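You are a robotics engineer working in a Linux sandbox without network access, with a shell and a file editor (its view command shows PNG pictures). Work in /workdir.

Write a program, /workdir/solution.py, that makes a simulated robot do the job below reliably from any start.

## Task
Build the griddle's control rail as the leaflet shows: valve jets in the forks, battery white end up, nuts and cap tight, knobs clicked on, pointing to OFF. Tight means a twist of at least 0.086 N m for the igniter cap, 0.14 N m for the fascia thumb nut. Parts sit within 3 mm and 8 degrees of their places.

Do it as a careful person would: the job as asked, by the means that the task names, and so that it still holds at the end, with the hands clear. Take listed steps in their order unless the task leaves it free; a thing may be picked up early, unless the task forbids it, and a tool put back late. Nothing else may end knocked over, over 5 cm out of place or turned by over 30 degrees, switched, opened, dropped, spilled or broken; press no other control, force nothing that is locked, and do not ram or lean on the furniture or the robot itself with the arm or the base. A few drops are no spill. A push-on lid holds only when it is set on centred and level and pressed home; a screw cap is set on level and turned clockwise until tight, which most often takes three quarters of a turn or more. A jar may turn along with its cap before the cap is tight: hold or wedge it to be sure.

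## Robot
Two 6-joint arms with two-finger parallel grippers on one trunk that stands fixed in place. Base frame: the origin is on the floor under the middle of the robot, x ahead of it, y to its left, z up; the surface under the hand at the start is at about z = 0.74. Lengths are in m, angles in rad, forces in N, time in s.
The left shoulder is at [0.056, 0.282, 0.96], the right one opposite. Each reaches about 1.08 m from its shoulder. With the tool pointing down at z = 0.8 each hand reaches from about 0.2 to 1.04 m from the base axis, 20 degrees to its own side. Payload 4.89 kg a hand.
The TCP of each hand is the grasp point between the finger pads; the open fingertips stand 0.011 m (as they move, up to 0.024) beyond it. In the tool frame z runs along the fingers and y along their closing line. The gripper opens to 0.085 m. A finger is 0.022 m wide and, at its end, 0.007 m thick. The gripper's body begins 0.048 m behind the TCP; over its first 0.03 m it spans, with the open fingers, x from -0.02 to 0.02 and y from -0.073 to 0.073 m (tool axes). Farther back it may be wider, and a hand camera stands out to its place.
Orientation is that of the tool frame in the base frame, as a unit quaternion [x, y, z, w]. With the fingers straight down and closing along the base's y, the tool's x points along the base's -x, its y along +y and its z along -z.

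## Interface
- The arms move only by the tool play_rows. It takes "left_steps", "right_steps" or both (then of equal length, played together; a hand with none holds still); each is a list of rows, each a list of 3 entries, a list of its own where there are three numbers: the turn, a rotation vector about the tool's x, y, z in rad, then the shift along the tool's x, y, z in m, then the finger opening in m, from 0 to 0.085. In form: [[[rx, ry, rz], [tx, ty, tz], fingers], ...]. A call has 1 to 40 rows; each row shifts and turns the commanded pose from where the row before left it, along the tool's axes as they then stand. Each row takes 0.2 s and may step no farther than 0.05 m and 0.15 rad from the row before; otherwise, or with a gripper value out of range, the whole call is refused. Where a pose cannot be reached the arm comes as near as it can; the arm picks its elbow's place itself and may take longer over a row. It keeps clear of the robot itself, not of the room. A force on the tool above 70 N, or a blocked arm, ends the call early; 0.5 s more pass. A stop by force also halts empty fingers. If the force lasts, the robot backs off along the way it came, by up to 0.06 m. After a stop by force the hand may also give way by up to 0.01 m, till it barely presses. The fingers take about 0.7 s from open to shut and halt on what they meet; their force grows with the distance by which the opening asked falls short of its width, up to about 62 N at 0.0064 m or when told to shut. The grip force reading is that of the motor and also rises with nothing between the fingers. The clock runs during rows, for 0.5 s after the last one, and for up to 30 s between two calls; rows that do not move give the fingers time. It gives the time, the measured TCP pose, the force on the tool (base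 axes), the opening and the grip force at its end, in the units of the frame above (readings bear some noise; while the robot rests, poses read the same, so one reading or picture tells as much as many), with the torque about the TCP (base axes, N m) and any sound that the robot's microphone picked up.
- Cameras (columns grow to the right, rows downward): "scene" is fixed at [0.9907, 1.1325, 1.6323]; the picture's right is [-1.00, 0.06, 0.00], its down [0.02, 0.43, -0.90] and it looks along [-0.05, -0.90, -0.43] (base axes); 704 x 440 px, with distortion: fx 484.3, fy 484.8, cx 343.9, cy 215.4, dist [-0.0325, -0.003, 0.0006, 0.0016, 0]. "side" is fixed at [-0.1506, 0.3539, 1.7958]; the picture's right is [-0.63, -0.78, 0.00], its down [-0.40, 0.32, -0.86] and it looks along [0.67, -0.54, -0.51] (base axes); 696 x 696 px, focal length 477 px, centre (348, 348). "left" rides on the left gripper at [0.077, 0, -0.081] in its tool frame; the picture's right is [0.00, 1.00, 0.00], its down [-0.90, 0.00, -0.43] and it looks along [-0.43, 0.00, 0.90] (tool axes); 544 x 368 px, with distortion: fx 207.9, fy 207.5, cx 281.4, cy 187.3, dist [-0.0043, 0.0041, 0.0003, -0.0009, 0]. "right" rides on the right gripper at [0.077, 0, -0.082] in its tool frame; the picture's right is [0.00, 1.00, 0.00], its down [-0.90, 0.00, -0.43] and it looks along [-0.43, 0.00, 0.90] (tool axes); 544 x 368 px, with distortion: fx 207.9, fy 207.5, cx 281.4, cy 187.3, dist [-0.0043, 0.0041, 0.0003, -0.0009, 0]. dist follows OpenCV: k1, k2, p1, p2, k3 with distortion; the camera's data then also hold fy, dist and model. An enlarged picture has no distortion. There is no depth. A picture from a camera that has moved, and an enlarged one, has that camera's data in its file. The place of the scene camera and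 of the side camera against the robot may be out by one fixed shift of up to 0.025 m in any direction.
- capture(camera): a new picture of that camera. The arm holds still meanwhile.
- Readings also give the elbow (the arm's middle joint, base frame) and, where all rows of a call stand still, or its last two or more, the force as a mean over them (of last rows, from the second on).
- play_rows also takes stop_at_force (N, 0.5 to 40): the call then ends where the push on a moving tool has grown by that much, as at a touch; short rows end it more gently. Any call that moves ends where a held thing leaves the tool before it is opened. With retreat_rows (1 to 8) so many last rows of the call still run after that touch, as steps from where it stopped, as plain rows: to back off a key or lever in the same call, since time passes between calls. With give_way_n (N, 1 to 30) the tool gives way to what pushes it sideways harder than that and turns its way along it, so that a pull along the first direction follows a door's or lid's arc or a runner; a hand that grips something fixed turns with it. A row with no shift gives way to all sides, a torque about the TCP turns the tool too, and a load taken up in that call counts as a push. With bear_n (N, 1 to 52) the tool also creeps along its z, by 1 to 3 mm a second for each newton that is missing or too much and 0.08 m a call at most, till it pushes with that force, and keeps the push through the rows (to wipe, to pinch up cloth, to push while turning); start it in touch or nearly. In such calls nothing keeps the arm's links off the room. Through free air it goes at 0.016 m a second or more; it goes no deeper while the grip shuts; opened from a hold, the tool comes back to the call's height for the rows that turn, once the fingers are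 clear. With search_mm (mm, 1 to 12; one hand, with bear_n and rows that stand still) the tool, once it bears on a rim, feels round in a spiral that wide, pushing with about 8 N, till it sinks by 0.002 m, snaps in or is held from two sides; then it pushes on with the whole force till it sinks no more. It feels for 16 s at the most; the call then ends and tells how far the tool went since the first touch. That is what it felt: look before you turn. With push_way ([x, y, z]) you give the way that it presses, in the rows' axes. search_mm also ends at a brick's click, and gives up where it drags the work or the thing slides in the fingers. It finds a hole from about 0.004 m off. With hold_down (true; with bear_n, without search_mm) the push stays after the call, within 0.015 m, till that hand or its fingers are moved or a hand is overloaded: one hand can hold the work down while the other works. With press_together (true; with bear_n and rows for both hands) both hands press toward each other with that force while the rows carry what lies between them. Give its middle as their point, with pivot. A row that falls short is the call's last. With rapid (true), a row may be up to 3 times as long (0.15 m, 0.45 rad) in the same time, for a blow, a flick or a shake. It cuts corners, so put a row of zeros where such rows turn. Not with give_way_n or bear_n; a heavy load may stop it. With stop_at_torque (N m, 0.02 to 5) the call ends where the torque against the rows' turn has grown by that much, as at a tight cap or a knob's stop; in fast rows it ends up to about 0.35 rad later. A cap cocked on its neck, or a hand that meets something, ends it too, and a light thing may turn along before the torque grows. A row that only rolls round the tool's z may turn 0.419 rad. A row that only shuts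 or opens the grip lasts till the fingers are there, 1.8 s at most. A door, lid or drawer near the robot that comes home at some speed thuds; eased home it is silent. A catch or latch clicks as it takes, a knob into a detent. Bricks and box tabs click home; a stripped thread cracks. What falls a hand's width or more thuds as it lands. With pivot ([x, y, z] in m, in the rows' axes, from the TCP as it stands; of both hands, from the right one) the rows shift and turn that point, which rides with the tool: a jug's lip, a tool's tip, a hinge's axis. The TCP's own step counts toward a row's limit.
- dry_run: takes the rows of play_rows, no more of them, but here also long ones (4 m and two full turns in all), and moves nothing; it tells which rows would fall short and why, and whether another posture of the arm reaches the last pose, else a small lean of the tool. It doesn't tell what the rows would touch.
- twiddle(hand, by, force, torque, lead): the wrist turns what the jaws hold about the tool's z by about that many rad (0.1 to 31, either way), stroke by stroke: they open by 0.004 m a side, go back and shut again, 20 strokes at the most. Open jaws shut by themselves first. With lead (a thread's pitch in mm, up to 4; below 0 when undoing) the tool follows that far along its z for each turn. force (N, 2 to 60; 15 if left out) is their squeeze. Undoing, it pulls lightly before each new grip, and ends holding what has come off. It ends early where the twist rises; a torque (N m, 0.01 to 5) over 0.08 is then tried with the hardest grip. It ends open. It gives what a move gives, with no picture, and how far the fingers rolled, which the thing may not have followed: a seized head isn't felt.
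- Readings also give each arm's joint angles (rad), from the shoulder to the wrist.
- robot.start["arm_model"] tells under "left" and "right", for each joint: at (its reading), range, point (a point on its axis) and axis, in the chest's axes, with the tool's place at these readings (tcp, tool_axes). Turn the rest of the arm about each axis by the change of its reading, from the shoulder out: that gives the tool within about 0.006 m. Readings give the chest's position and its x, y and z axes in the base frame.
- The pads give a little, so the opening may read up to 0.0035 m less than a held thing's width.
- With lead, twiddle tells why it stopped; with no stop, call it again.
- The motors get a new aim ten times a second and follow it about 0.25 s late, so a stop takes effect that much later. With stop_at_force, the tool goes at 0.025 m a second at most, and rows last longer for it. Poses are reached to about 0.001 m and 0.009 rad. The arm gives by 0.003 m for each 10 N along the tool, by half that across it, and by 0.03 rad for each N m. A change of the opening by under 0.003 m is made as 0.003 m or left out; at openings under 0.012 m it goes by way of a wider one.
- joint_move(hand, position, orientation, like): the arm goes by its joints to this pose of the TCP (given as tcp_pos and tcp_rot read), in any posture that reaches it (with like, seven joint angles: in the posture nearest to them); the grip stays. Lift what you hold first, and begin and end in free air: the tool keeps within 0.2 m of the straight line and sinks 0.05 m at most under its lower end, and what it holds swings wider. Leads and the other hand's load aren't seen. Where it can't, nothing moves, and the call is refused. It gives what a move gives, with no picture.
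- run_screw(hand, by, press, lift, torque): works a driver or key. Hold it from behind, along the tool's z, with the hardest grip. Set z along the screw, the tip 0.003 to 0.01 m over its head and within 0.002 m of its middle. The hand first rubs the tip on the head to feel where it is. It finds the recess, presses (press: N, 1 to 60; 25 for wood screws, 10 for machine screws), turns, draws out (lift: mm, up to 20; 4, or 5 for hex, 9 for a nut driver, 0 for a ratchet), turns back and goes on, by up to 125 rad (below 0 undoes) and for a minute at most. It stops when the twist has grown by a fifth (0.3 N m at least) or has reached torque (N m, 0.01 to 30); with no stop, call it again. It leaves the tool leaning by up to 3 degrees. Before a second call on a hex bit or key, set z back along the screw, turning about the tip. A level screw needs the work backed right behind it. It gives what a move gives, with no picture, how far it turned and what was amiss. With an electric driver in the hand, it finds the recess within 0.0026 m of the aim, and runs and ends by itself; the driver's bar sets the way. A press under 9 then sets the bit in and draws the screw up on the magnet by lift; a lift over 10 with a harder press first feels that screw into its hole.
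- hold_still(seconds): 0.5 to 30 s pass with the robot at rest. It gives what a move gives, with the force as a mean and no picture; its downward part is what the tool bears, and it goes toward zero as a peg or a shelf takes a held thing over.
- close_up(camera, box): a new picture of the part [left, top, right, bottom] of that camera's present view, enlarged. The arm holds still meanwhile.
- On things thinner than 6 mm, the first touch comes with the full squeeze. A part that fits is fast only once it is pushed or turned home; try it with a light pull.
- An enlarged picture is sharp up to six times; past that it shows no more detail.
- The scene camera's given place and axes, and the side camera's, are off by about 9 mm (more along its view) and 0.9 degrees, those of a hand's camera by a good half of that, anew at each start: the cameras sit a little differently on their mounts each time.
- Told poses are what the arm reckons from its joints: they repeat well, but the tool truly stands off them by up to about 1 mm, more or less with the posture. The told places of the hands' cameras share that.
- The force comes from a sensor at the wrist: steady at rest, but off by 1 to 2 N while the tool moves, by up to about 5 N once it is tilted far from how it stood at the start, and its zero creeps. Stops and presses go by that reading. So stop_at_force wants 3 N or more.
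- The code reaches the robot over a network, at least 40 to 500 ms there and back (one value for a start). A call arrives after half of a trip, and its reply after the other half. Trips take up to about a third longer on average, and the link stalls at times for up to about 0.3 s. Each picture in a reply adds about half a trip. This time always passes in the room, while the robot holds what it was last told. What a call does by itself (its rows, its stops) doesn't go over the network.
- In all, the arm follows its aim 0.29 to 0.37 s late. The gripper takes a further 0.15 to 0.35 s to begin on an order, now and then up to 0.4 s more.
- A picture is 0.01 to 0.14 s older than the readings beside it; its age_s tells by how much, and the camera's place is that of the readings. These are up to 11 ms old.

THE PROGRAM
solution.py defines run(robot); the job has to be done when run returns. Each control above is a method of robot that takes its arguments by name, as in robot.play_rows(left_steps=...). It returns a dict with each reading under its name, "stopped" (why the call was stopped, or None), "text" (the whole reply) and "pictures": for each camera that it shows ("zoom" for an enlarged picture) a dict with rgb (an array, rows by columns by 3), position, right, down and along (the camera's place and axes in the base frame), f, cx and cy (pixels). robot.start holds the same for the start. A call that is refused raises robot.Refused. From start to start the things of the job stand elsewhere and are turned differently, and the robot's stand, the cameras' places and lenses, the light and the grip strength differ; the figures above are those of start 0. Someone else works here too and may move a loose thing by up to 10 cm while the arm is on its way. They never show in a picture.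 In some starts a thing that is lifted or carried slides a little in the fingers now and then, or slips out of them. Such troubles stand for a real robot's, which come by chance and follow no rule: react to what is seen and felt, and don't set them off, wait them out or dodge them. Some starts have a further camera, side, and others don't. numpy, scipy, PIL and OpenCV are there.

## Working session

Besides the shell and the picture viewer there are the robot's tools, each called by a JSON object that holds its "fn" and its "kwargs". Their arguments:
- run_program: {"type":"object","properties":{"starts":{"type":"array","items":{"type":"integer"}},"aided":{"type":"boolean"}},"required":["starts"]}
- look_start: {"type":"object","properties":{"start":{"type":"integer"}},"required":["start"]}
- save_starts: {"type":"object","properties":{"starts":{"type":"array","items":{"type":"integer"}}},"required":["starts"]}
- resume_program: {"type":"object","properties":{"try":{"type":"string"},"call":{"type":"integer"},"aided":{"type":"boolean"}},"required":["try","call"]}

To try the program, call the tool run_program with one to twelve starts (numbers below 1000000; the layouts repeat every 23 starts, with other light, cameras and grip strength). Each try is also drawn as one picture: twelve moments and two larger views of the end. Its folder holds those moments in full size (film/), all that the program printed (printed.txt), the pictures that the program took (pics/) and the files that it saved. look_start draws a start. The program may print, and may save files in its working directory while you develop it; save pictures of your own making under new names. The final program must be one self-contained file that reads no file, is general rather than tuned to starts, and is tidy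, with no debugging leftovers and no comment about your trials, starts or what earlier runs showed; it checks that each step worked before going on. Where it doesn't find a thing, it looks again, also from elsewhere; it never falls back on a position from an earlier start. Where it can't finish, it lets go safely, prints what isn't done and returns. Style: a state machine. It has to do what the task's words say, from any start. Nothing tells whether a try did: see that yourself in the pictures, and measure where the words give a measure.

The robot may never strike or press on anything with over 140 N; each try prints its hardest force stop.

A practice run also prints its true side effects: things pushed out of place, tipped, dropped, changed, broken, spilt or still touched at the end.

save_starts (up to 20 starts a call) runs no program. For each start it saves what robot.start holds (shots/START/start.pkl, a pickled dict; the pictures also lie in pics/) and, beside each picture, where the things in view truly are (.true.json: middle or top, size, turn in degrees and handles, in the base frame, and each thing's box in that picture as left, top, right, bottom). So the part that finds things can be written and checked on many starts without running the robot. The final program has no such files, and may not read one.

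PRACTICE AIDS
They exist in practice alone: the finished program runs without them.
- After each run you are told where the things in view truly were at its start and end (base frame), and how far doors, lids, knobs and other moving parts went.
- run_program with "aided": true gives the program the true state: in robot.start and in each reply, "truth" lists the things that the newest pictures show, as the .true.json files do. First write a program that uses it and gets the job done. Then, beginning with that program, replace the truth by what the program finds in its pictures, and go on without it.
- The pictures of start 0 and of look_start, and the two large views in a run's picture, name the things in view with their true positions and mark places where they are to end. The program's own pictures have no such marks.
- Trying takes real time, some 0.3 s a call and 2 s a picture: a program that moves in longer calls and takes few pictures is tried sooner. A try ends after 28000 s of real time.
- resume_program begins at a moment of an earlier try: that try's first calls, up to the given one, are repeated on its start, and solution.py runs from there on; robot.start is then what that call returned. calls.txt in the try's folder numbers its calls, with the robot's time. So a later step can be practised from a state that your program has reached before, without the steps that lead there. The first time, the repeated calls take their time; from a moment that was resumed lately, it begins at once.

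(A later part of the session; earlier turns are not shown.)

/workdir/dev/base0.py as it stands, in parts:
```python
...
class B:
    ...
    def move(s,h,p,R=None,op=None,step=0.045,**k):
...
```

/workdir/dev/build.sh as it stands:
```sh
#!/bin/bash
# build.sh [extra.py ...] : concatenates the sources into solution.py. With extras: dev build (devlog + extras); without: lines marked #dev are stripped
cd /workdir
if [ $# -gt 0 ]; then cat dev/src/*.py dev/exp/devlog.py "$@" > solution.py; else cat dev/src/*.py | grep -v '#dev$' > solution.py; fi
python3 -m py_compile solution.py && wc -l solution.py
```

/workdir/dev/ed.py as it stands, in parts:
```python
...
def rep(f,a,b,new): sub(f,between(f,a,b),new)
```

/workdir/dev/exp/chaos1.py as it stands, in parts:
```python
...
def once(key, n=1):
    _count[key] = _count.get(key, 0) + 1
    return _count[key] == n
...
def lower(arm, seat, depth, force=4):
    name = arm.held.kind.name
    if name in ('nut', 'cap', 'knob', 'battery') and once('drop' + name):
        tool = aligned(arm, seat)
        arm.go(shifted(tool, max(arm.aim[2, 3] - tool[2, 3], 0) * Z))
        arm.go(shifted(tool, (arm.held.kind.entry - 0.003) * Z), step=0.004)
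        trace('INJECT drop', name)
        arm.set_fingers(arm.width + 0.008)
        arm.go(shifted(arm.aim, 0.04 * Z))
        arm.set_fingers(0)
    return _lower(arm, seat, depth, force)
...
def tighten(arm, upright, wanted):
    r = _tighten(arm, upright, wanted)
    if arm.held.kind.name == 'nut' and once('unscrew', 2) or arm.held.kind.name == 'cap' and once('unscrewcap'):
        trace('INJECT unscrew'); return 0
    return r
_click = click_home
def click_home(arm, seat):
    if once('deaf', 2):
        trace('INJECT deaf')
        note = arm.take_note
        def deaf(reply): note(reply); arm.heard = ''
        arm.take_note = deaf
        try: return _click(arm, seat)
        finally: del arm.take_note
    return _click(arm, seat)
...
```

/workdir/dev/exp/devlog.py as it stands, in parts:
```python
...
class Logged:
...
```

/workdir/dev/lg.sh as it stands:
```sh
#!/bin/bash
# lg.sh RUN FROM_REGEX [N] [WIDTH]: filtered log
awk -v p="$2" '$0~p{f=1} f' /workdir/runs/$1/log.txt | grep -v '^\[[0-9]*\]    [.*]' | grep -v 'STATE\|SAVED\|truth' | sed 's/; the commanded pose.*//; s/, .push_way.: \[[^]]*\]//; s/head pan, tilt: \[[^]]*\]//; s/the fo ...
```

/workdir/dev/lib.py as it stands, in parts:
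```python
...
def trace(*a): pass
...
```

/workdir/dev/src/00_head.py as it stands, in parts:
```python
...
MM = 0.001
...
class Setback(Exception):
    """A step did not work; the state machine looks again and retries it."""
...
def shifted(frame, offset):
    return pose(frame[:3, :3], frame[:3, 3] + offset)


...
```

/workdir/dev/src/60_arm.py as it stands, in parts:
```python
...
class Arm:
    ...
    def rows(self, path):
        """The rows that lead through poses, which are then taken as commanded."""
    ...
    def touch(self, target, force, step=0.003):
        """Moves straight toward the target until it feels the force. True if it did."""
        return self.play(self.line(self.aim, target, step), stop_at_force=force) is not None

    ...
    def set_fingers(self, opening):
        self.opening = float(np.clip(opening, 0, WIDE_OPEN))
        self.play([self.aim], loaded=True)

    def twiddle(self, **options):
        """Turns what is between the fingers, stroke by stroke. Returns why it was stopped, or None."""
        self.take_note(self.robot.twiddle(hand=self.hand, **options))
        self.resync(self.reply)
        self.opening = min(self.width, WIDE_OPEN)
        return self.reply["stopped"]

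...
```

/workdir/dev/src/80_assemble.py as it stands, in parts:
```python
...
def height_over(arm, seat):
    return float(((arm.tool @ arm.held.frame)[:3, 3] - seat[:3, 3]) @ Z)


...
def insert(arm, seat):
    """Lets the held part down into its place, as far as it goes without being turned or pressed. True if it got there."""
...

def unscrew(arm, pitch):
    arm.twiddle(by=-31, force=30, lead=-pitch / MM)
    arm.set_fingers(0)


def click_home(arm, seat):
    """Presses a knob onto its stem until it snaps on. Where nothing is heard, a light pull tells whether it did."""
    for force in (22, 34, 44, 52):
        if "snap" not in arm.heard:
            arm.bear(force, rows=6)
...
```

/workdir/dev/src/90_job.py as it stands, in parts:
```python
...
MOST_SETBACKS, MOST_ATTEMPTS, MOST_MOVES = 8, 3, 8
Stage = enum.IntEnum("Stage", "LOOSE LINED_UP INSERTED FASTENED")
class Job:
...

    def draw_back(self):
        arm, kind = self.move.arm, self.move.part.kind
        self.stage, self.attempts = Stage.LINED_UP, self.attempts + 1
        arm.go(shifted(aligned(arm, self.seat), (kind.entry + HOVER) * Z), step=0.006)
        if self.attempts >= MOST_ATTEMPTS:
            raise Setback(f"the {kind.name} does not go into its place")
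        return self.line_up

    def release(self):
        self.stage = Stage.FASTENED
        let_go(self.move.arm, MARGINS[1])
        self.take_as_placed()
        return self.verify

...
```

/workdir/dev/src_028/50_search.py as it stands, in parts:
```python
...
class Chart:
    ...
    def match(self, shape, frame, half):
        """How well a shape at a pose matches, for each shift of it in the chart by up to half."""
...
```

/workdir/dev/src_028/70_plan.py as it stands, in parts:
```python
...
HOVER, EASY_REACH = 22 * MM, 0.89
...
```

View /workdir/runs/029_start54/film.png

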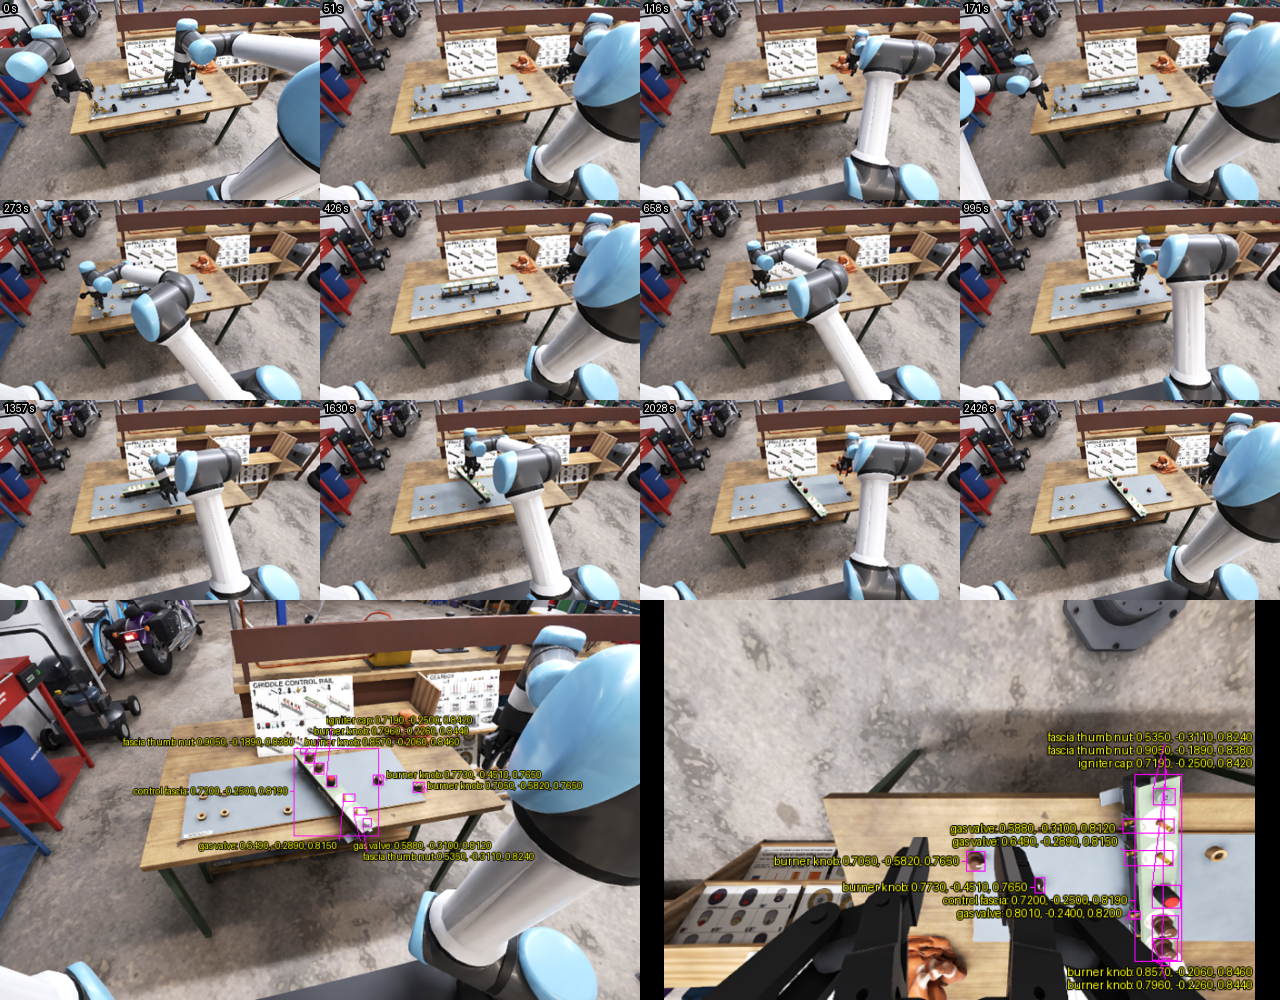

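```bash
cd /workdir; dev/lg.sh 029_start54 '^.457' 400 300 | grep -v "still there\|HAVE\|inspect\|refound\|counterpart\|stop_at_force.: 5\|stop_at_force.: 11" | sed -n 1,95p; grep -n "twiddle r {'by': -31" runs/029_start54/log.txt | cut -c1-500; sed -n '426,429p' runs/029_start54/calls.txt
```

```text
[459] shut 0.0215 0.0221
[462] > twiddle r {'by': np.float64(18.84955592153876), 'force': 15, 'torque': 0.14, 'lead': 1.0} [ 828.3 -374.2 858.6] F [ 0.7 -0.6 0. ] M [0.04 0.07 0.03] w 0.0328 | fingers rolled: 12.235 | strokes: 7 | stopped: the twist at the wrist rose to the torque asked for
[463] twiddled (2.21, ([ 0.15, -0.3 ]), ([ 0.31, -0.1 , -0.16])) 0.001
[468] twists [0.23 0.33]
[471] after 0.82 [ 0.04 -0.01 0.07 0.85 0.4 -0.2 ]
[471] DONE nut
[471] MOVE battery [870. -97.8 778.3] yaw 97.5 tilt 0.0 s 0.00 ('right', True, 0.004) [ 0.8104 -0.1807 0.8051]
[477] shut 0.0138 0.0141
[480] hold 0.91 0.91 0.91 [-0.18 -0.03 -0.17 -1. -0.5 0.31] [-0.62 -0.48 -0.26]
[480] track 0.76 [-0. 0. 0. 0.4 0.04 0.1 ]
[482] INJECT drop battery
[485] SETBACK the battery slipped from the fingers
[486] > hold_still r {'seconds': 0.5} [ 809.6 -180.1 942.3] F [ 0. -0.2 -0.6] M [ 0. -0.06 0.04] w 0.0 
[500] track 0.73 [ 0. 0. -0.07 -0.06 0.14 0.12]
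[504] track 0.78 [-0. -0. -0.05 -0.13 -0.17 0.55]
[504] after 0.83 [-0.03 0.14 -0.03 0.31 0.48 0.04]
[504] DONE battery
[504] MOVE cap [ 589.5 -310. 754.8] yaw 26.1 tilt 180.0 s 0.00 ('right', False, 0.004) [ 0.6827 -0.278 0.7676]
[510] shut 0.029 0.0288
[513] hold 0.79 0.81 0.79 [-0.02 -0.02 -1.71 -0.66 -0.03 0.13] [-0.38 -0.02 -0.23]
[515] > 4 r {'stop_at_force': 4} [ 682.6 -284.5 786.2] F [0.3 0.3 0.8] M [-0.13 -0.01 0.09] w 0.0288 
[516] > 10 r {'stop_at_force': 3} [ 682.8 -284.6 781. ] F [-0.2 0.4 2. ] M [-0.17 -0.09 0.01] w 0.0288 | stopped in row 8 (right hand): touch
[522] MOVE cap [ 683.5 -265.1 767.3] yaw 88.6 tilt 90.1 s 0.86 ('right', False, 0.004) [ 0.7077 -0.2531 0.7531]
[528] shut 0.029 0.0288
[531] hold 0.85 0.85 0.85 [-0.01 0.01 0.13 -0.15 -0.33 -0.2 ] [-0.19 -0.33 -0.16]
[533] > 5 r {'stop_at_force': 4} [ 695.6 -253.1 786.3] F [ 0.1 -1.7 -0.2] M [ 0.18 -0.04 0.24] w 0.0288 
[534] > 10 r {'stop_at_force': 3} [ 695.6 -253.1 781.4] F [ 0.5 -1.7 1.3] M [0.2 0.05 0.23] w 0.0288 | stopped in row 8 (right hand): touch
[536] MOVE cap [ 708.1 -253.5 766.9] yaw 179.9 tilt 0.0 s 0.00 ('right', True, 0.004) [ 0.8106 -0.1807 0.8351]
[542] shut 0.029 0.0288
[545] hold 0.89 0.89 0.89 [-0.1 0.03 0.19 -0.34 -0.66 -0.01] [-0.22 -0.65 -0.17]
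[545] track 0.75 [-0. 0. 0.01 0.31 0.21 0.13]
[547] INJECT drop cap
[550] SETBACK the cap slipped from the fingers
[551] > hold_still r {'seconds': 0.5} [ 811.5 -179.6 915.6] F [ 0.2 0.7 -0.5] M [-0.14 -0.05 0.01] w 0.0 
[565] track 0.73 [-0. 0. -0.04 -0.25 -0.11 0.15]
[569] track 0.71 [ 0. 0. 0.03 0.07 -0.03 0.76]
[569] after 0.86 [-0.05 -0.28 -0.08 0.62 0.47 4.32]
[574] shut 0.029 0.0288
[577] > twiddle r {'by': np.float64(18.84955592153876), 'force': 15, 'torque': 0.086, 'lead': 2.0} [ 811.9 -179.6 866.5] F [ 0.3 0. -0.6] M [-0.02 0.01 0.06] w 0.0429 | fingers rolled: 12.392 | strokes: 7 | stopped: the twist at the wrist rose to the torque asked for
[578] twiddled (1.67, ([ 0.25, -0.21]), ([ 0.11, -0. , 0.05])) 0.0001
[583] twists [0.19 0.32]
[583] INJECT unscrew
[584] > twiddle r {'by': -31, 'force': 30, 'lead': -2.0} [ 811.6 -179.7 870.1] F [-0.1 1.3 -0.6] M [-0.19 -0.05 0.04] w 0.0424 | fingers rolled: -12.06 | strokes: 6
[588] hold 0.85 0.85 0.85 [-0.03 0.09 -0.53 0.39 -0.57 1.93] [ 0.68 -0.55 1.55]
[588] track 0.04 [ 0. -0. -0. 1.01 -0.39 0.05]
[588] SETBACK the rail is not where it was
[589] > hold_still r {'seconds': 0.5} [ 840.2 -178. 901.1] F [ 0. 0.6 -27.6] M [-0.09 -0.02 0.04] w 0.0288 
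[593] > 2 r [ 711.2 -251.8 849.7] F [ -3.3 1.9 -16.1] M [-0.1 0.25 0.06] w 0.0288 | stops so far: 1, the hardest at 70 N | stopped in row 2 (right hand): the force on the tool passed its limit at 70 N (the readings are from after the stop)
[593] SETBACK the right arm was stopped on its way: stopped in row 2 (right hand): the force on the tool passed its limit at 70 N (the readings are from after the stop)
[594] > hold_still r {'seconds': 0.5} [ 711.5 -251.7 849.8] F [ -2.8 1.8 -16.8] M [-0.13 0.31 0.06] w 0.0288 | stops so far: 1, the hardest at 70 N
[596] > 28 r {'stop_at_force': 4} [ 712. -251.7 850.4] F [ 1.5 2.2 -21.7] M [-0.23 0.34 0.06] w 0.0288 | stops so far: 1, the hardest at 70 N | stopped in row 2 (right hand): touch
[611] track 0.05 [-0. -0. 0.11 -0.01 -0.93 -0. ]
[611] fascia matches [0.32]
[611] track 0.61 [ 0. -0. 0.03 -1.91 -1.85 0.19]
[615] track 0.62 [ 0. -0. 0.02 -0.81 0.01 -1.66]
[615] after 0.85 [-0.84 -0.12 -0.04 0.08 0.16 -2.19]
[620] shut 0.029 0.0291
[623] > twiddle r {'by': np.float64(9.42477796076938), 'force': 15, 'torque': 0.086, 'lead': 2.0} [ 721.1 -250.7 865. ] F [-0.1 1.4 -0.4] M [-0.22 -0.02 0.04] w 0.0435 | stops so far: 1, the hardest at 70 N | fingers rolled: 9.425 | strokes: 4
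[624] twiddled (1.57, ([-0.32, 0.06]), ([ 0.13, -0.19, -0.06])) -0.0054
[625] > twiddle r {'by': np.float64(9.42477796076938), 'force': 15, 'torque': 0.086, 'lead': 2.0} [ 719.2 -250.8 866.4] F [ 0.2 1.4 -0.8] M [-0.21 -0.05 0.05] w 0.0435 | stops so far: 1, the hardest at 70 N | fingers rolled: 0.75 | strokes: 2 | stopped: the twist at the wrist rose to the torque aske
[626] twiddled (1.87, ([ 0.06, -0.03]), ([-0.03, -0.16, 0.1 ])) -0.0057
[631] twists [0.21 0.26]
[634] after 0.59 [-0.35 0.14 -0.15 -0.45 1.22 -1.32]
[634] DONE cap
[634] MOVE knob [ 765.6 -431.4 766.4] yaw -83.7 tilt 0.0 s 0.00 ('right', True, 0.004) [ 0.8567 -0.2059 0.8341]
[640] shut 0.0241 0.024
[643] hold 0.83 0.83 0.83 [-0.08 0.06 0.19 0.78 -0.58 1.15] [ 0.89 -0.58 0.99]
[643] track 0.58 [ 0. -0. -0. 0.54 0.38 0.16]
[645] INJECT drop knob
[648] SETBACK the knob slipped from the fingers
[649] > hold_still r {'seconds': 0.5} [ 858. -206.1 926.5] F [ 0.1 0.6 -1.6] M [-0.1 -0.02 0.03] w 0.0 | stops so far: 1, the hardest at 70 N
[662] track 0.57 [ 0. -0. 0.46 1.03 -2.08 -0.68]
[666] track 0.68 [-0. -0. 0.23 -0.57 0.28 0.92]
[666] after 0.79 [ 1.19 0.15 1.91 -0.05 -0.09 1.56]
[671] shut 0.0241 0.024
[672] > 6 r {'bear_n': 22} [ 856.9 -206.5 866.6] F [-4.6 1.6 20.8] M [-0.08 0.13 0.07] w 0.024 | heard: snap | stops so far: 1, the hardest at 70 N
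[672] pressed (-0.44, ([0.41, 0.26]), ([1.56, 0.3 , 2.1 ])) snap
[673] > 6 r {'bear_n': 2} [ 857.1 -206.9 866.7] F [0.6 2.6 2.1] M [ 0.02 -0.07 0.08] w 0.024 | stops so far: 1, the hardest at 70 N
[676] after 0.79 [ 0.79 0.09 2.19 -0.45 -0.47 0.08]
[676] DONE knob
[676] MOVE knob [ 934.1 -449.5 766.8] yaw 34.4 tilt 0.0 s 0.00 ('right', True, 0.004) [ 0.7959 -0.2274 0.8341]
[682] shut 0.0241 0.024
[685] hold 0.83 0.83 0.83 [ 0.01 0.01 -0.29 -0.31 -0.58 0.66] [ 0.07 -0.57 0.15]
[685] track 0.49 [ 0. -0. -0. -0.33 0.12 0.23]
[689] > 15 r {'stop_at_force': 4} [ 795.9 -227.4 884.5] F [-0.2 1.3 -0.1] M [-0.15 -0.04 0.07] w 0.024 | stops so far: 1, the hardest at 70 N | stopped in row 8 (right hand): touch
[689] touch (17.06, ([ 0.26, -0.32]), ([-0.01, 0.01, 0.08]))
[690] > 6 r {'bear_n': 10} [ 795.6 -227. 876.4] F [-0.7 1.4 1.7] M [-0.1 -0.09 0.05] w 0.024 | stops so far: 1, the hardest at 70 N
[691] > 6 r {'bear_n': 10} [ 795.9 -226.6 866.6] F [-0.1 2.1 6.7] M [-0.16 -0.08 0.04] w 0.024 | stops so far: 1, the hardest at 70 N
[691] height (-0.84, ([0.45, 0.49]), ([ 0.3 , -0.07, 0.08]))
[692] > 6 r {'bear_n': 2} [ 796.1 -226.8 866.9] F [0.1 1.7 2.8] M [-0.17 -0.06 0.03] w 0.024 | stops so far: 1, the hardest at 70 N
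[692] INJECT deaf
[693] > 6 r {'bear_n': 22} [ 796.2 -226.4 866.2] F [-2.6 1.2 21.7] M [-0.15 0. 0.06] w 0.024 | stops so far: 1, the hardest at 70 N
[694] > 6 r {'bear_n': 34} [ 795.9 -226.3 864.4] F [-6. 1.8 33.1] M [-0.12 0.11 0.07] w 0.024 | heard: snap | stops so far: 1, the hardest at 70 N
[695] > 6 r {'bear_n': 44} [ 795.8 -226.4 863.4] F [-8.1 0.6 43.9] M [-0.1 0.03 0.08] w 0.024 | stops so far: 1, the hardest at 70 N
[696] > 6 r {'bear_n': 52} [ 796. -226.4 863.4] F [-9.4 0.3 51.3] M [-0.11 0.12 0.07] w 0.024 | stops so far: 1, the hardest at 70 N
301:[428]    > twiddle r {'by': -31, 'force': 30, 'lead': -1.0} [ 795.  -361.3  862.8] F [-0.7 -0.8 -0.6] M [ 0.11 -0.12  0.02] w 0.0323  | fingers rolled: -15.184 | strokes: 6
575:[584]    > twiddle r {'by': -31, 'force': 30, 'lead': -2.0} [ 811.6 -179.7  870.1] F [-0.1  1.3 -0.6] M [-0.19 -0.05  0.04] w 0.0424  | fingers rolled: -12.06 | strokes: 6
426 1093.0 s play_rows
427 1094.6 s play_rows
428 1165.0 s twiddle
429 1166.4 s play_rows
```

```bash
cd /workdir/dev; grep -n "^.69[6-9]\|^.70[0-2]" ../runs/029_start54/log.txt | cut -c1-260; grep -h -A3 "shut 0.05" ../runs/028_start*/log.txt | grep "stop_at_force': 11" | cut -c1-140 | head -5; sed -n '/427/p' ../runs/029_start54/calls.txt | head; cat > exp/undo.py <<'E'
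def run(robot):
    robot = Logged(robot)
    for k in range(5):
        r = robot.twiddle(hand='right', by=-31, force=30, lead=-1.0)
        print(r['time'], r['stopped'], r['fingers rolled'], r['right_opening'], r['right_finger_force'], r['right_tcp_pos'], r['right_ft_force'], '\n', [l for l in r['text'].splitlines() if not l.startswith(('left','right','truth'))])
        if r['stopped']: break
    r = robot.hold_still(seconds=1); print(r['right_opening'], r['right_finger_force'], r['right_ft_force'])
E
./build.sh dev/exp/undo.py
```

```text
774:[696]    > 6 r {'bear_n': 52} [ 796.  -226.4  863.4] F [-9.4  0.3 51.3] M [-0.11  0.12  0.07] w 0.024  | stops so far: 1, the hardest at 70 N
775:[696] pressed (-4.05, array([0.88, 0.66]), array([ 0.83, -0.3 ,  0.08])) 
776:[697]    > 6 r {'bear_n': 2} [ 796.3 -226.7  863.6] F [2.  3.1 2.2] M [-0.01 -0.12  0.08] w 0.024  | stops so far: 1, the hardest at 70 N
777:[698]    > 9 r {'stop_at_force': 4} [ 796.3 -226.6  863.7] F [ 0.9  1.5 -0.1] M [-0.12 -0.04  0.07] w 0.024  | stops so far: 1, the hardest at 70 N | stopped in row 4 (right hand): the force on the tool changed by as much as was asked
778:[698] STATE release
779:[699]    . 1 r  [ 795.2 -227.3  863.7] F [-0.2  1.5 -0.3] M [-0.23 -0.05  0.06] w 0.0328  | stops so far: 1, the hardest at 70 N
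780:[700]    . 4 r  [ 795.7 -227.4  928.9] F [-0.2  0.8 -1.2] M [-0.13 -0.06  0.05] w 0.0328  | stops so far: 1, the hardest at 70 N
781:[700] STATE verify
782:[701]    * close_up right t=None
783:[701] truth [('burner knob', [0.839, -0.58, 0.765], 43.0, 0, [0.752, 0.778]), ('burner knob', [0.705, -0.582, 0.765], 11.0, 0, [0.752, 0.778]), ('burner knob', [0.857, -0.206, 0.846], -158.0, 2, [0.832, 0.86]), ('burner knob', [0.796, -0.226, 0.844], -161.
784:[701] after 0.78 [ 0.99 -0.08 -0.47 -0.67  0.31 -1.37]
785:[701] STATE tick_off
786:[701] DONE knob
787:[701] SAVED state12.pk
788:[701] STATE choose
789:[701] MOVE knob [ 837.9 -581.2  766.1] yaw 133.3 tilt 0.0 s 0.00 ('right', True, 0.004) [ 0.6443 -0.2793  0.8341]
790:[701] STATE pick
791:[702]    . 9 r  [ 837.5 -581.9  850.9] F [ 0.4  1.1 -0.3] M [-0.17  0.02  0.04] w 0.0355  | stops so far: 1, the hardest at 70 N
[245]    > 7 r {'stop_at_force': 11} [ 923.8 -166.   803.1] F [-0.1 -0.9 -2.6] M [ 0.15 -0.03  0.  ] w 0.058 
[263]    > 7 l {'stop_at_force': 11} [941.7 204.8 804.6] F [-0.7 -0.6 -3. ] M [ 0.08 -0.1   0.  ] w 0.058 
[266]    > 7 l {'stop_at_force': 11} [952.7 186.8 804.6] F [ 0.2 -0.4 -3.3] M [ 0.06  0.04 -0.02] w 0.058 
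[226]    > 7 r {'stop_at_force': 11} [ 924.7 -119.9  804.2] F [-0.1  0.2 -3. ] M [-0.02 -0.01  0.01] w 0.0581 
[241]    > 7 r {'stop_at_force': 11} [ 932.7 -141.2  804.4] F [ 0.8 -0.5 -3.4] M [ 0.1   0.11 -0.02] w 0.058 
218 427.7 s play_rows
427 1094.6 s play_rows
2853 solution.py
```

{"fn": "resume_program", "kwargs": {"try": "029_start54", "call": 427}}

```text
start 54: the program ran to its end; ended at 824 s after 2 calls; force stops 0; side effects: none; picture: runs/030_start54/film.png
truly, at the start (base frame, m): gas valve middle [0.687, 0.22, 0.783], turned 64.0 degrees; gas valve middle [0.686, 0.152, 0.783], turned 178.0 degrees; gas valve middle [0.901, 0.172, 0.783], turned 99.0 degrees; gas valve middle [0.751, 0.234, 0.783], turned 8.0 degrees; igniter barrel middle [0.693, 0.097, 0.778], turned -3.0 degrees; igniter battery middle [0.87, -0.096, 0.777], turned 68.0 degrees; control fascia middle [0.925, -0.165, 0.757], turned -90.0 degrees; burner knob middle [0.839, -0.58, 0.765], turned 43.0 degrees; burner knob middle [0.705, -0.582, 0.765], turned 11.0 degrees; burner knob middle [0.766, -0.43, 0.765], turned -174.0 degrees; burner knob middle [0.934, -0.448, 0.765], turned -56.0 degrees; igniter cap middle [0.59, -0.308, 0.754], turned -155.0 degrees; fascia thumb nut middle [0.608, -0.234, 0.747], turned 20.0 degrees; fascia thumb nut middle [0.712, -0.344, 0.759], turned 130.0 degrees; gas rail middle [0.795, -0.152, 0.798], turned -90.0 degrees; griddle board middle [0.81, -0.165, 0.753], turned -90.0 degrees
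truly, at the end (base frame, m): gas valve middle [0.81, -0.246, 0.823], turned -90.0 degrees; gas valve middle [0.81, -0.02, 0.823], turned -90.0 degrees; gas valve middle [0.81, -0.085, 0.823], turned -90.0 degrees; igniter barrel middle [0.795, -0.165, 0.818], turned -91.0 degrees; igniter battery middle [0.87, -0.096, 0.777], turned 68.0 degrees; control fascia middle [0.796, -0.165, 0.824], turned -90.0 degrees; burner knob middle [0.839, -0.58, 0.765], turned 43.0 degrees; burner knob middle [0.705, -0.582, 0.765], turned 11.0 degrees; burner knob middle [0.766, -0.43, 0.765], turned -174.0 degrees; burner knob middle [0.934, -0.448, 0.765], turned -56.0 degrees; igniter cap middle [0.59, -0.308, 0.754], turned -155.0 degrees; fascia thumb nut middle [0.608, -0.234, 0.747], turned 20.0 degrees; fascia thumb nut middle [0.727, -0.404, 0.759], turned -51.0 degrees
822.8 the jaws are shut, and hold nothing 0.0 0.0 40.3 [0.6436, 0.2843, 0.8381] [-0.5, -0.4, 1.0] 
 ['time: 822.8', 'chest position: [0.0001, -0.0001, 0.96]', 'chest axes: [[1.0, 0.0, 0.0], [0.0, 1.0, 0.0], [0.0, 0.0, 1.0]]', 'head pan, tilt: [-0.199, 0.784]', 'fingers rolled: 0.0', 'strokes: 0', 'stopped: the jaws are shut, and hold nothing']
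0.0 39.8 [-0.8, -0.6, 1.1]
```

```bash
cd /workdir; grep -B1 "twists" runs/028_start43/log.txt | cut -c1-150;  grep "twiddle " runs/028_start43/log.txt | cut -c1-130; grep SETBACK runs/028_start43/log.txt
```

```text
[303]    . 4 l  [844.9 180.3 859.6] F [-1.1  0.3  0. ] M [-0.07 -0.16  0.01] w 0.0328 
[303] twists [0.38 0.31]
--
[336]    . 8 r  [ 844.4 -210.3  858.9] F [ 0.2 -0.2  0.4] M [0.03 0.05 0.  ] w 0.0323 
[336] twists [0.16 0.23 0.16 0.18 0.18]
--
[341]    . 4 r  [ 844.4 -210.2  859.1] F [ 0.4 -0.4  0.5] M [0.07 0.08 0.03] w 0.0328 
[341] twists [0.16 0.23 0.16 0.18 0.18 0.32 0.32]
--
[382]    . 4 r  [843.4 -15.3 866.3] F [0.5 0.1 0.3] M [0.02 0.09 0.  ] w 0.0435 
[382] twists [0.23 0.3 ]
[293]    > twiddle l {'by': np.float64(18.84955592153876), 'force': 15, 'torque': 0.14, 'lead': 1.0} [845.1 180.4 862.1] F [-1.   
[295]    > twiddle l {'by': np.float64(18.84955592153876), 'force': 15, 'torque': 0.14, 'lead': 1.0} [845.3 180.4 860. ] F [ 0.   
[297]    > twiddle l {'by': np.float64(9.42477796076938), 'force': 15, 'torque': 0.14, 'lead': 1.0} [844.8 180.4 859.7] F [-1.   0
[323]    > twiddle r {'by': np.float64(18.84955592153876), 'force': 15, 'torque': 0.14, 'lead': 1.0} [ 845.4 -209.8  862.6] F [ 0.
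[325]    > twiddle r {'by': np.float64(18.84955592153876), 'force': 15, 'torque': 0.14, 'lead': 1.0} [ 845.4 -210.4  858.6] F [ 0.
[327]    > twiddle r {'by': np.float64(9.42477796076938), 'force': 15, 'torque': 0.14, 'lead': 1.0} [ 845.3 -210.3  858.2] F [0.6 
[376]    > twiddle r {'by': np.float64(18.84955592153876), 'force': 15, 'torque': 0.086, 'lead': 2.0} [844.7 -15.6 866.6] F [ 0.3 
[448] SETBACK the knob is not where it was
```

{"fn": "resume_program", "kwargs": {"try": "028_start43", "call": 341}}

```text
start 43: the program ran to its end; ended at 1166 s after 4 calls; force stops 0; side effects: fascia nut1 is still touched; picture: runs/031_start43/film.png
truly, at the start (base frame, m): gas valve middle [0.754, 0.387, 0.783], turned 127.0 degrees; gas valve middle [0.753, 0.306, 0.783], turned 2.0 degrees; gas valve middle [0.938, 0.404, 0.783], turned -52.0 degrees; gas valve middle [0.829, 0.276, 0.783], turned -71.0 degrees; igniter barrel middle [0.743, 0.085, 0.778], turned 79.0 degrees; igniter battery middle [0.714, -0.104, 0.777], turned 41.0 degrees; control fascia middle [0.972, 0.011, 0.757], turned 94.0 degrees; burner knob middle [0.698, -0.365, 0.765], turned -34.0 degrees; burner knob middle [0.846, -0.454, 0.753], turned 65.0 degrees; burner knob middle [0.963, -0.324, 0.765], turned -156.0 degrees; burner knob middle [0.968, -0.248, 0.765], turned 49.0 degrees; igniter cap middle [0.659, 0.031, 0.754], turned -73.0 degrees; fascia thumb nut middle [0.657, -0.055, 0.747], turned -102.0 degrees; fascia thumb nut middle [0.74, -0.2, 0.759], turned -90.0 degrees
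truly, at the end (base frame, m): gas valve middle [0.859, 0.129, 0.823], turned -90.0 degrees; gas valve middle [0.86, -0.095, 0.823], turned -90.0 degrees; gas valve middle [0.86, 0.064, 0.823], turned -91.0 degrees; gas valve middle [0.86, -0.16, 0.823], turned -90.0 degrees; igniter barrel middle [0.844, -0.015, 0.818], turned -1.0 degrees; igniter battery middle [0.714, -0.104, 0.777], turned 41.0 degrees; control fascia middle [0.845, -0.015, 0.824], turned -90.0 degrees; burner knob middle [0.698, -0.365, 0.765], turned -34.0 degrees; burner knob middle [0.846, -0.454, 0.753], turned 65.0 degrees; burner knob middle [0.963, -0.324, 0.765], turned -156.0 degrees; burner knob middle [0.907, -0.269, 0.765], turned 55.0 degrees; igniter cap middle [0.659, 0.031, 0.754], turned -73.0 degrees; fascia thumb nut middle [0.844, 0.18, 0.837], turned -104.0 degrees; fascia thumb nut middle [0.846, -0.21, 0.848], turned 46.0 degrees; gas rail middle [0.845, -0.002, 0.798], turned -90.0 degrees; griddle board middle [0.86, -0.015, 0.753], turned -90.0 degrees
1026.8 None -12.235 0.0323 0.1 [0.845, -0.21, 0.862] [0.4, 0.0, 0.6] 
 ['time: 1026.8', 'chest position: [-0.0001, 0.0001, 0.9602]', 'chest axes: [[1.0, 0.0, 0.0], [0.0, 1.0, 0.0], [0.0, 0.0, 1.0]]', 'fingers rolled: -12.235', 'strokes: 6']
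1090.4 None -12.566 0.0323 0.0 [0.8447, -0.2102, 0.8644] [0.1, 0.1, 0.9] 
 ['time: 1090.4', 'chest position: [-0.0001, 0.0001, 0.9602]', 'chest axes: [[1.0, 0.0, 0.0], [0.0, 1.0, 0.0], [0.0, 0.0, 1.0]]', 'fingers rolled: -12.566', 'strokes: 5']
1164.0 it has come off its thread and is still held -15.708 0.022 48.5 [0.8449, -0.2101, 0.8726] [-0.1, 0.0, 0.4] 
 ['time: 1164.0', 'chest position: [-0.0001, 0.0001, 0.9602]', 'chest axes: [[1.0, 0.0, 0.0], [0.0, 1.0, 0.0], [0.0, 0.0, 1.0]]', 'fingers rolled: -15.708', 'strokes: 6', 'stopped: it has come off its thread and is still held']
0.022 48.6 [-0.2, 0.0, 0.3]
```

```bash
cd /workdir/dev; python3 - <<'E'
import sys; sys.path.insert(0,'/workdir/dev')
from ed import sub, rep
f='80_assemble.py'
rep(f,'def unscrew(arm, pitch):','def click_home(','''def unscrew(arm, pitch):
    """Undoes a nut or the cap until it is off its thread and in the fingers."""
    replies = (arm.twiddle(by=-31, force=30, lead=-pitch / MM) for _ in range(5))
    if "come off" not in next(filter(None, replies), ""):
        raise Setback(f"the {arm.held.kind.name} does not come off its thread")
    arm.set_fingers(0)


''')
f='90_job.py'
rep(f,'    def draw_back(self):','    def release(self):','''    def draw_back(self):
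        """Lifts the part off its place for another attempt, unless the rail would come along."""
        arm, kind = self.move.arm, self.move.part.kind
        self.stage, self.attempts = Stage.LINED_UP, self.attempts + 1
        if arm.touch(shifted(arm.aim, (kind.entry + HOVER - height_over(arm, self.seat)) * Z), 8):
            self.stage = Stage.INSERTED
            raise Setback(f"the {kind.name} is stuck at its place")
        if self.attempts >= MOST_ATTEMPTS:
            raise Setback(f"the {kind.name} does not go into its place")
        return self.line_up

''')
E
cat > exp/chaos2.py <<'E'
STATE='/workdir/runs/028_start54/state6.pk'
E
sed -n '2,$p' exp/chaos1.py >> exp/chaos2.py; python3 - <<'E'
f='/workdir/dev/exp/chaos2.py'
s=open(f).read()
s=s.replace("if name in ('nut', 'cap', 'knob', 'battery') and once('drop' + name):","if name in ('knob',) and once('drop' + name, 3):")
s=s.replace("def run(robot):","""_unscrew = unscrew
def unscrew(arm, pitch):
    if arm.held.kind.name == 'cap' and once('noundo'):
        trace('INJECT no undo'); arm.set_fingers(0); return
    _unscrew(arm, pitch)
def run(robot):""")
s=s.replace("once('unscrew', 2)","once('unscrew', 1)")
open(f,'w').write(s)
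E
./build.sh dev/exp/chaos2.py
```

```text
2900 solution.py
```

{"fn": "resume_program", "kwargs": {"try": "028_start54", "call": 258, "aided": true}}

```text
start 54: the program ran to its end; ended at 1818 s after 335 calls; force stops 0; side effects: none; picture: runs/032_start54/film.png
truly, at the start (base frame, m): gas valve middle [0.687, 0.22, 0.783], turned 64.0 degrees; gas valve middle [0.686, 0.152, 0.783], turned 178.0 degrees; gas valve middle [0.901, 0.172, 0.783], turned 99.0 degrees; gas valve middle [0.751, 0.234, 0.783], turned 8.0 degrees; igniter barrel middle [0.693, 0.097, 0.778], turned -3.0 degrees; igniter battery middle [0.87, -0.096, 0.777], turned 68.0 degrees; control fascia middle [0.925, -0.165, 0.757], turned -90.0 degrees; burner knob middle [0.839, -0.58, 0.765], turned 43.0 degrees; burner knob middle [0.705, -0.582, 0.765], turned 11.0 degrees; burner knob middle [0.766, -0.43, 0.765], turned -174.0 degrees; burner knob middle [0.934, -0.448, 0.765], turned -56.0 degrees; igniter cap middle [0.59, -0.308, 0.754], turned -155.0 degrees; fascia thumb nut middle [0.608, -0.234, 0.747], turned 20.0 degrees; fascia thumb nut middle [0.712, -0.344, 0.759], turned 130.0 degrees; gas rail middle [0.795, -0.152, 0.798], turned -90.0 degrees; griddle board middle [0.81, -0.165, 0.753], turned -90.0 degrees
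truly, at the end (base frame, m): gas valve middle [0.81, -0.311, 0.823], turned -91.0 degrees; gas valve middle [0.81, -0.246, 0.823], turned -88.0 degrees; gas valve middle [0.809, -0.021, 0.823], turned -90.0 degrees; gas valve middle [0.809, -0.086, 0.823], turned -91.0 degrees; igniter barrel middle [0.795, -0.166, 0.818], turned -92.0 degrees; igniter battery middle [0.795, -0.166, 0.829], turned 68.0 degrees; control fascia middle [0.794, -0.166, 0.824], turned -90.0 degrees; burner knob middle [0.795, -0.246, 0.846], turned -92.0 degrees; burner knob middle [0.795, -0.311, 0.846], turned -91.0 degrees; burner knob middle [0.795, -0.021, 0.846], turned -90.0 degrees; burner knob middle [0.795, -0.086, 0.846], turned -91.0 degrees; igniter cap middle [0.795, -0.166, 0.848], turned -34.0 degrees; fascia thumb nut middle [0.795, -0.361, 0.837], turned 3.0 degrees; fascia thumb nut middle [0.795, 0.029, 0.837], turned 110.0 degrees
draw_back: the cap is stuck at its place
insert: the knob slipped from the fingers
The control rail is built.
```

```bash
cd /workdir; dev/lg.sh 032_start54 'STATE' 400 250 | grep -E "INJECT|SETBACK|twiddle |twists|DONE|after|stop_at_force.: 8|hold " | cut -c1-250 | sed 's/np.float64//'
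```

```text
[280] hold 0.87 0.87 0.87 [ 0.03 -0. -0.03 -1.44 -0.49 2.07] [ 0.03 -0.42 0.15]
[289] > twiddle r {'by': (18.84955592153876), 'force': 15, 'torque': 0.14, 'lead': 1.0} [795.3 28.8 860.3] F [-1.1 -0.2 -0.1] M [ 0.01 -0.18 0. ] w 0.0328 | fingers rolled: 18.151 | strokes: 7
[291] > twiddle r {'by': (18.84955592153876), 'force': 15, 'torque': 0.14, 'lead': 1.0} [795.2 28.3 856.8] F [-0.9 0.1 0.4] M [-0.04 -0.13 0.01] w 0.0323 | fingers rolled: 18.151 | strokes: 7
[293] > twiddle r {'by': (9.42477796076938), 'force': 15, 'torque': 0.14, 'lead': 1.0} [795.3 28.7 860.4] F [-0.2 -0.3 0.6] M [ 0.01 -0.06 0.01] w 0.0328 | fingers rolled: 1.309 | strokes: 3 | stopped: the twist at the wrist rose to the tor
[299] twists [0.21 0.24]
[299] INJECT unscrew
[300] > twiddle r {'by': -31, 'force': 30, 'lead': -1.0} [795.2 28.6 861.8] F [-0.5 0.3 -0.1] M [-0.06 -0.09 0. ] w 0.0323 | fingers rolled: -12.235 | strokes: 6
[301] > twiddle r {'by': -31, 'force': 30, 'lead': -1.0} [795.2 28.5 864.1] F [-0.4 0.1 -0.5] M [-0.04 -0.07 -0.01] w 0.0323 | fingers rolled: -12.566 | strokes: 5
[302] > twiddle r {'by': -31, 'force': 30, 'lead': -1.0} [794.8 28.5 867.4] F [-0.3 0.3 -0.6] M [-0.06 -0.08 0.02] w 0.0323 | fingers rolled: -12.566 | strokes: 5
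[303] > twiddle r {'by': -31, 'force': 30, 'lead': -1.0} [794.9 28.7 872.7] F [-0.5 0.3 -0.8] M [-0.06 -0.1 0. ] w 0.0216 | fingers rolled: -3.142 | strokes: 2 | stopped: it has come off its thread and is still held
[305] > 8 r {'stop_at_force': 8} [795. 28.6 895.6] F [-0.4 0.6 0. ] M [-0.12 -0.07 -0.01] w 0.0216 
[307] hold 0.91 0.92 0.91 [ 0.01 -0.02 -0.12 -1.35 -0.27 4.75] [ 0.44 -0.18 2.35]
[316] > twiddle r {'by': (18.84955592153876), 'force': 15, 'torque': 0.14, 'lead': 1.0} [795.1 28.5 860.6] F [-0.3 -0.4 0.2] M [ 0.03 -0.06 0. ] w 0.0323 | fingers rolled: 18.151 | strokes: 7
[318] > twiddle r {'by': (18.84955592153876), 'force': 15, 'torque': 0.14, 'lead': 1.0} [794.7 28.6 857.8] F [-0.2 0.5 0. ] M [-0.06 -0.04 0.01] w 0.0323 | fingers rolled: 18.151 | strokes: 7
[320] > twiddle r {'by': (9.42477796076938), 'force': 15, 'torque': 0.14, 'lead': 1.0} [795. 28.4 859.3] F [-0.4 0.5 0. ] M [-0.09 -0.07 0.03] w 0.0323 | fingers rolled: 1.309 | strokes: 3 | stopped: the twist at the wrist rose to the torqu
[326] twists [0.25 0.35]
[329] after 0.92 [-0.05 -0.12 0.08 0.01 0.21 -0.29]
[329] DONE nut
[338] hold 0.8 0.81 0.8 [ 0.04 0.01 0.2 -2.15 -0.35 2.16] [-0.37 -0.27 -0.13]
[347] > twiddle r {'by': (18.84955592153876), 'force': 15, 'torque': 0.14, 'lead': 1.0} [ 795.2 -361.3 862.1] F [-0.8 -0.5 0.1] M [ 0.04 -0.13 0.05] w 0.0323 | fingers rolled: 18.5 | strokes: 7
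[349] > twiddle r {'by': (18.84955592153876), 'force': 15, 'torque': 0.14, 'lead': 1.0} [ 794.9 -361.8 859.9] F [0. 0.1 0. ] M [-0.03 -0.02 0.05] w 0.0328 | fingers rolled: 18.5 | strokes: 7
[351] > twiddle r {'by': (9.42477796076938), 'force': 15, 'torque': 0.14, 'lead': 1.0} [ 795. -361.3 859.8] F [-0.3 -0.2 -0.2] M [ 0. -0.1 0.03] w 0.0323 | fingers rolled: 0.646 | strokes: 2 | stopped: the twist at the wrist rose to the tor
[357] twists [0.23 0.28]
[360] after 0.84 [-0.01 0.04 0.02 0.82 -0.22 -0.24]
[360] DONE nut
[369] hold 0.91 0.92 0.91 [-0.31 0.04 0.11 -0.56 -0.42 -0.16] [-0.47 -0.42 -0.29]
[376] after 0.81 [-0. 0.05 -0.06 0.12 -0.11 0.52]
[376] DONE battery
[385] hold 0.78 0.79 0.78 [-0. 0.01 -0.83 -0.34 -0.18 1.37] [ 0.37 -0.15 0.45]
[403] hold 0.86 0.86 0.86 [-0.01 0.01 0.56 0.12 -0.3 0.06] [ 0.11 -0.3 0.07]
[417] hold 0.89 0.89 0.89 [ 0.01 0. 0.32 -0.74 -0.63 0.42] [-0.29 -0.6 -0.15]
[426] > twiddle r {'by': (18.84955592153876), 'force': 15, 'torque': 0.086, 'lead': 2.0} [ 793.9 -167.2 865. ] F [ 0.9 0.9 -0.7] M [-0.13 0.06 0.04] w 0.0429 | fingers rolled: 12.566 | strokes: 7 | stopped: the twist at the wrist rose to th
[432] twists [0.21 0.29]
[432] INJECT unscrew
[432] INJECT no undo
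[434] > 12 r {'stop_at_force': 8} [ 793.3 -166.9 868.6] F [-0.9 -0.3 -3.7] M [-0.01 0.05 0.04] w 0.0288 | stopped in row 4 (right hand): touch
[434] SETBACK the cap is stuck at its place
[453] after 0.87 [ 0.25 -0.01 0.35 0.36 -0.06 0.34]
[461] > twiddle r {'by': (9.42477796076938), 'force': 15, 'torque': 0.086, 'lead': 2.0} [ 794. -166.8 866.6] F [ 0.1 0.5 -0.4] M [-0.09 -0.01 0.03] w 0.0424 | fingers rolled: 0.017 | strokes: 2 | stopped: the twist at the wrist rose to the 
[467] twists [0.42 0.46]
[470] after 0.87 [-0.12 -0.08 0.39 0.48 0.02 -0.25]
[470] DONE cap
[479] hold 0.83 0.83 0.83 [-0.1 0.07 -0.4 0.11 -0.59 0.68] [ 0.37 -0.57 0.33]
[490] after 0.77 [-0.11 0.18 -0.32 0.35 -0.06 0.61]
[490] DONE knob
[499] hold 0.81 0.81 0.81 [-0.11 0. -1.12 -1.13 -0.57 1.5 ] [-0.14 -0.52 0.19]
[505] INJECT deaf
[514] after 0.77 [ 0.07 0.29 -1.12 0.27 -0.35 0.35]
[514] DONE knob
[523] hold 0.8 0.81 0.8 [-0.02 0.06 -0.24 0.31 -0.5 -0.39] [ 0.06 -0.51 -0.05]
[525] INJECT drop knob
[528] SETBACK the knob slipped from the fingers
[547] after 0.83 [ 0.27 0.05 -5.55 0.61 0.15 2.58]
[557] after 0.77 [-0.04 -0.14 -5.19 0.24 -0.26 0.52]
[561] after 0.84 [ 0.12 0.01 -5.85 0.29 -0.1 0.99]
[570] after 0.77 [ 0.03 -0.16 -1.69 0.19 0.06 0.56]
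[570] DONE knob
[579] hold 0.81 0.81 0.81 [-0.07 0.04 -0.69 0.54 -0.49 0.68] [ 0.67 -0.49 0.51]
[592] after 0.76 [ 0.04 -0.18 -0.05 0.19 -0.12 0.36]
[592] DONE knob
```

```bash
cd /workdir; python3 - <<'E'
import re,glob,numpy as np
n=0
for f in sorted(glob.glob('runs/02[2-9]_start*/log.txt')):
    L=open(f).read().splitlines(); n+=1
    state=None; mv=None
    for i,l in enumerate(L):
        if 'STATE' in l: state=l.split()[-1]
        if '] MOVE' in l: mv=l
        if 'SETBACK' in l and 'slipped' in l and not any('INJECT' in x for x in L[i-6:i]):
            prev=[x for x in L[:i] if re.match(r'\[\d+\]    [>.]',x)][-1]
            kind=l.split('the ')[1].split()[0]
            tr=next((x for x in L[i:] if '] truth' in x and 'griddle board' in x),'')
            t=eval(tr.split('truth ',1)[1]) if tr else []
            rail=[x[1] for x in t if x[0]=='griddle board']
            pos=re.search(r'\[ *([-\d.]+) +([-\d.]+) +([-\d.]+) *\] F',prev).groups()
            row=re.search(r'stopped in row (\d+)',prev); rows=re.search(r'[>.] (\d+) ',prev)
            d=np.array(list(map(float,pos)))-1000*np.array(rail[0])+[15,0,0] if rail else None
            print(f.split('/')[1],state,kind,'row',row and row.group(1),'/',rows and rows.group(1),'tcp rel rail',None if d is None else d.round())
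print(n)
E
```

```text
022_start11 pick fascia row 4 / 4 tcp rel rail [116.  20.  51.]
022_start11 line_up knob row 9 / 9 tcp rel rail [  26. -155.  156.]
022_start11 pick knob row 4 / 4 tcp rel rail [  23. -264.   61.]
022_start12 pick valve row 4 / 4 tcp rel rail [-128.  286.   68.]
022_start12 recover valve row 7 / 7 tcp rel rail [-129.  286.  118.]
022_start13 pick valve row 4 / 4 tcp rel rail [ 11. 327.  68.]
024_start31 pick valve row 4 / 4 tcp rel rail None
024_start36 set_down valve row 4 / 17 tcp rel rail [ 97. 298. 177.]
024_start37 line_up barrel row 5 / 11 tcp rel rail [-73. 225. 110.]
024_start50 set_down barrel row 5 / 6 tcp rel rail [-63. 152.  69.]
024_start50 pick nut row 4 / 4 tcp rel rail [-172. -118.   46.]
024_start50 line_up knob row 7 / 16 tcp rel rail None
024_start50 set_down knob row 15 / 18 tcp rel rail None
026_start30 set_down valve row 5 / 15 tcp rel rail None
026_start36 pick nut row 7 / 7 tcp rel rail [-104. -183.   58.]
026_start37 line_up valve row 8 / 29 tcp rel rail [ 58. 275. 148.]
026_start42 line_up valve row 5 / 17 tcp rel rail [-81. 129. 148.]
027_start65 set_down valve row 6 / 19 tcp rel rail [-65. 263. 108.]
028_start33 line_up valve row 5 / 20 tcp rel rail [-99. 227. 147.]
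028_start47 line_up valve row 15 / 24 tcp rel rail [-64. 215. 148.]
028_start54 pick valve row 7 / 7 tcp rel rail [-109.  331.   68.]
028_start54 fasten nut row None / 6 tcp rel rail [ -0. 194. 120.]
028_start73 line_up valve row 10 / 23 tcp rel rail [-57.  91. 148.]
028_start73 line_up knob row 4 / 15 tcp rel rail None
029_start54 line_up nut row 5 / 14 tcp rel rail [ -64. -116.  158.]
029_start54 recover nut row 7 / 7 tcp rel rail [  30. -197.  193.]
029_start54 line_up knob row 9 / 22 tcp rel rail [ -26. -304.  135.]
029_start54 line_up knob row 8 / 19 tcp rel rail [ -50. -252.  134.]
51
```

```bash
cd /workdir; dev/build.sh dev/exp/none.py
```

```text
2853 solution.py
```

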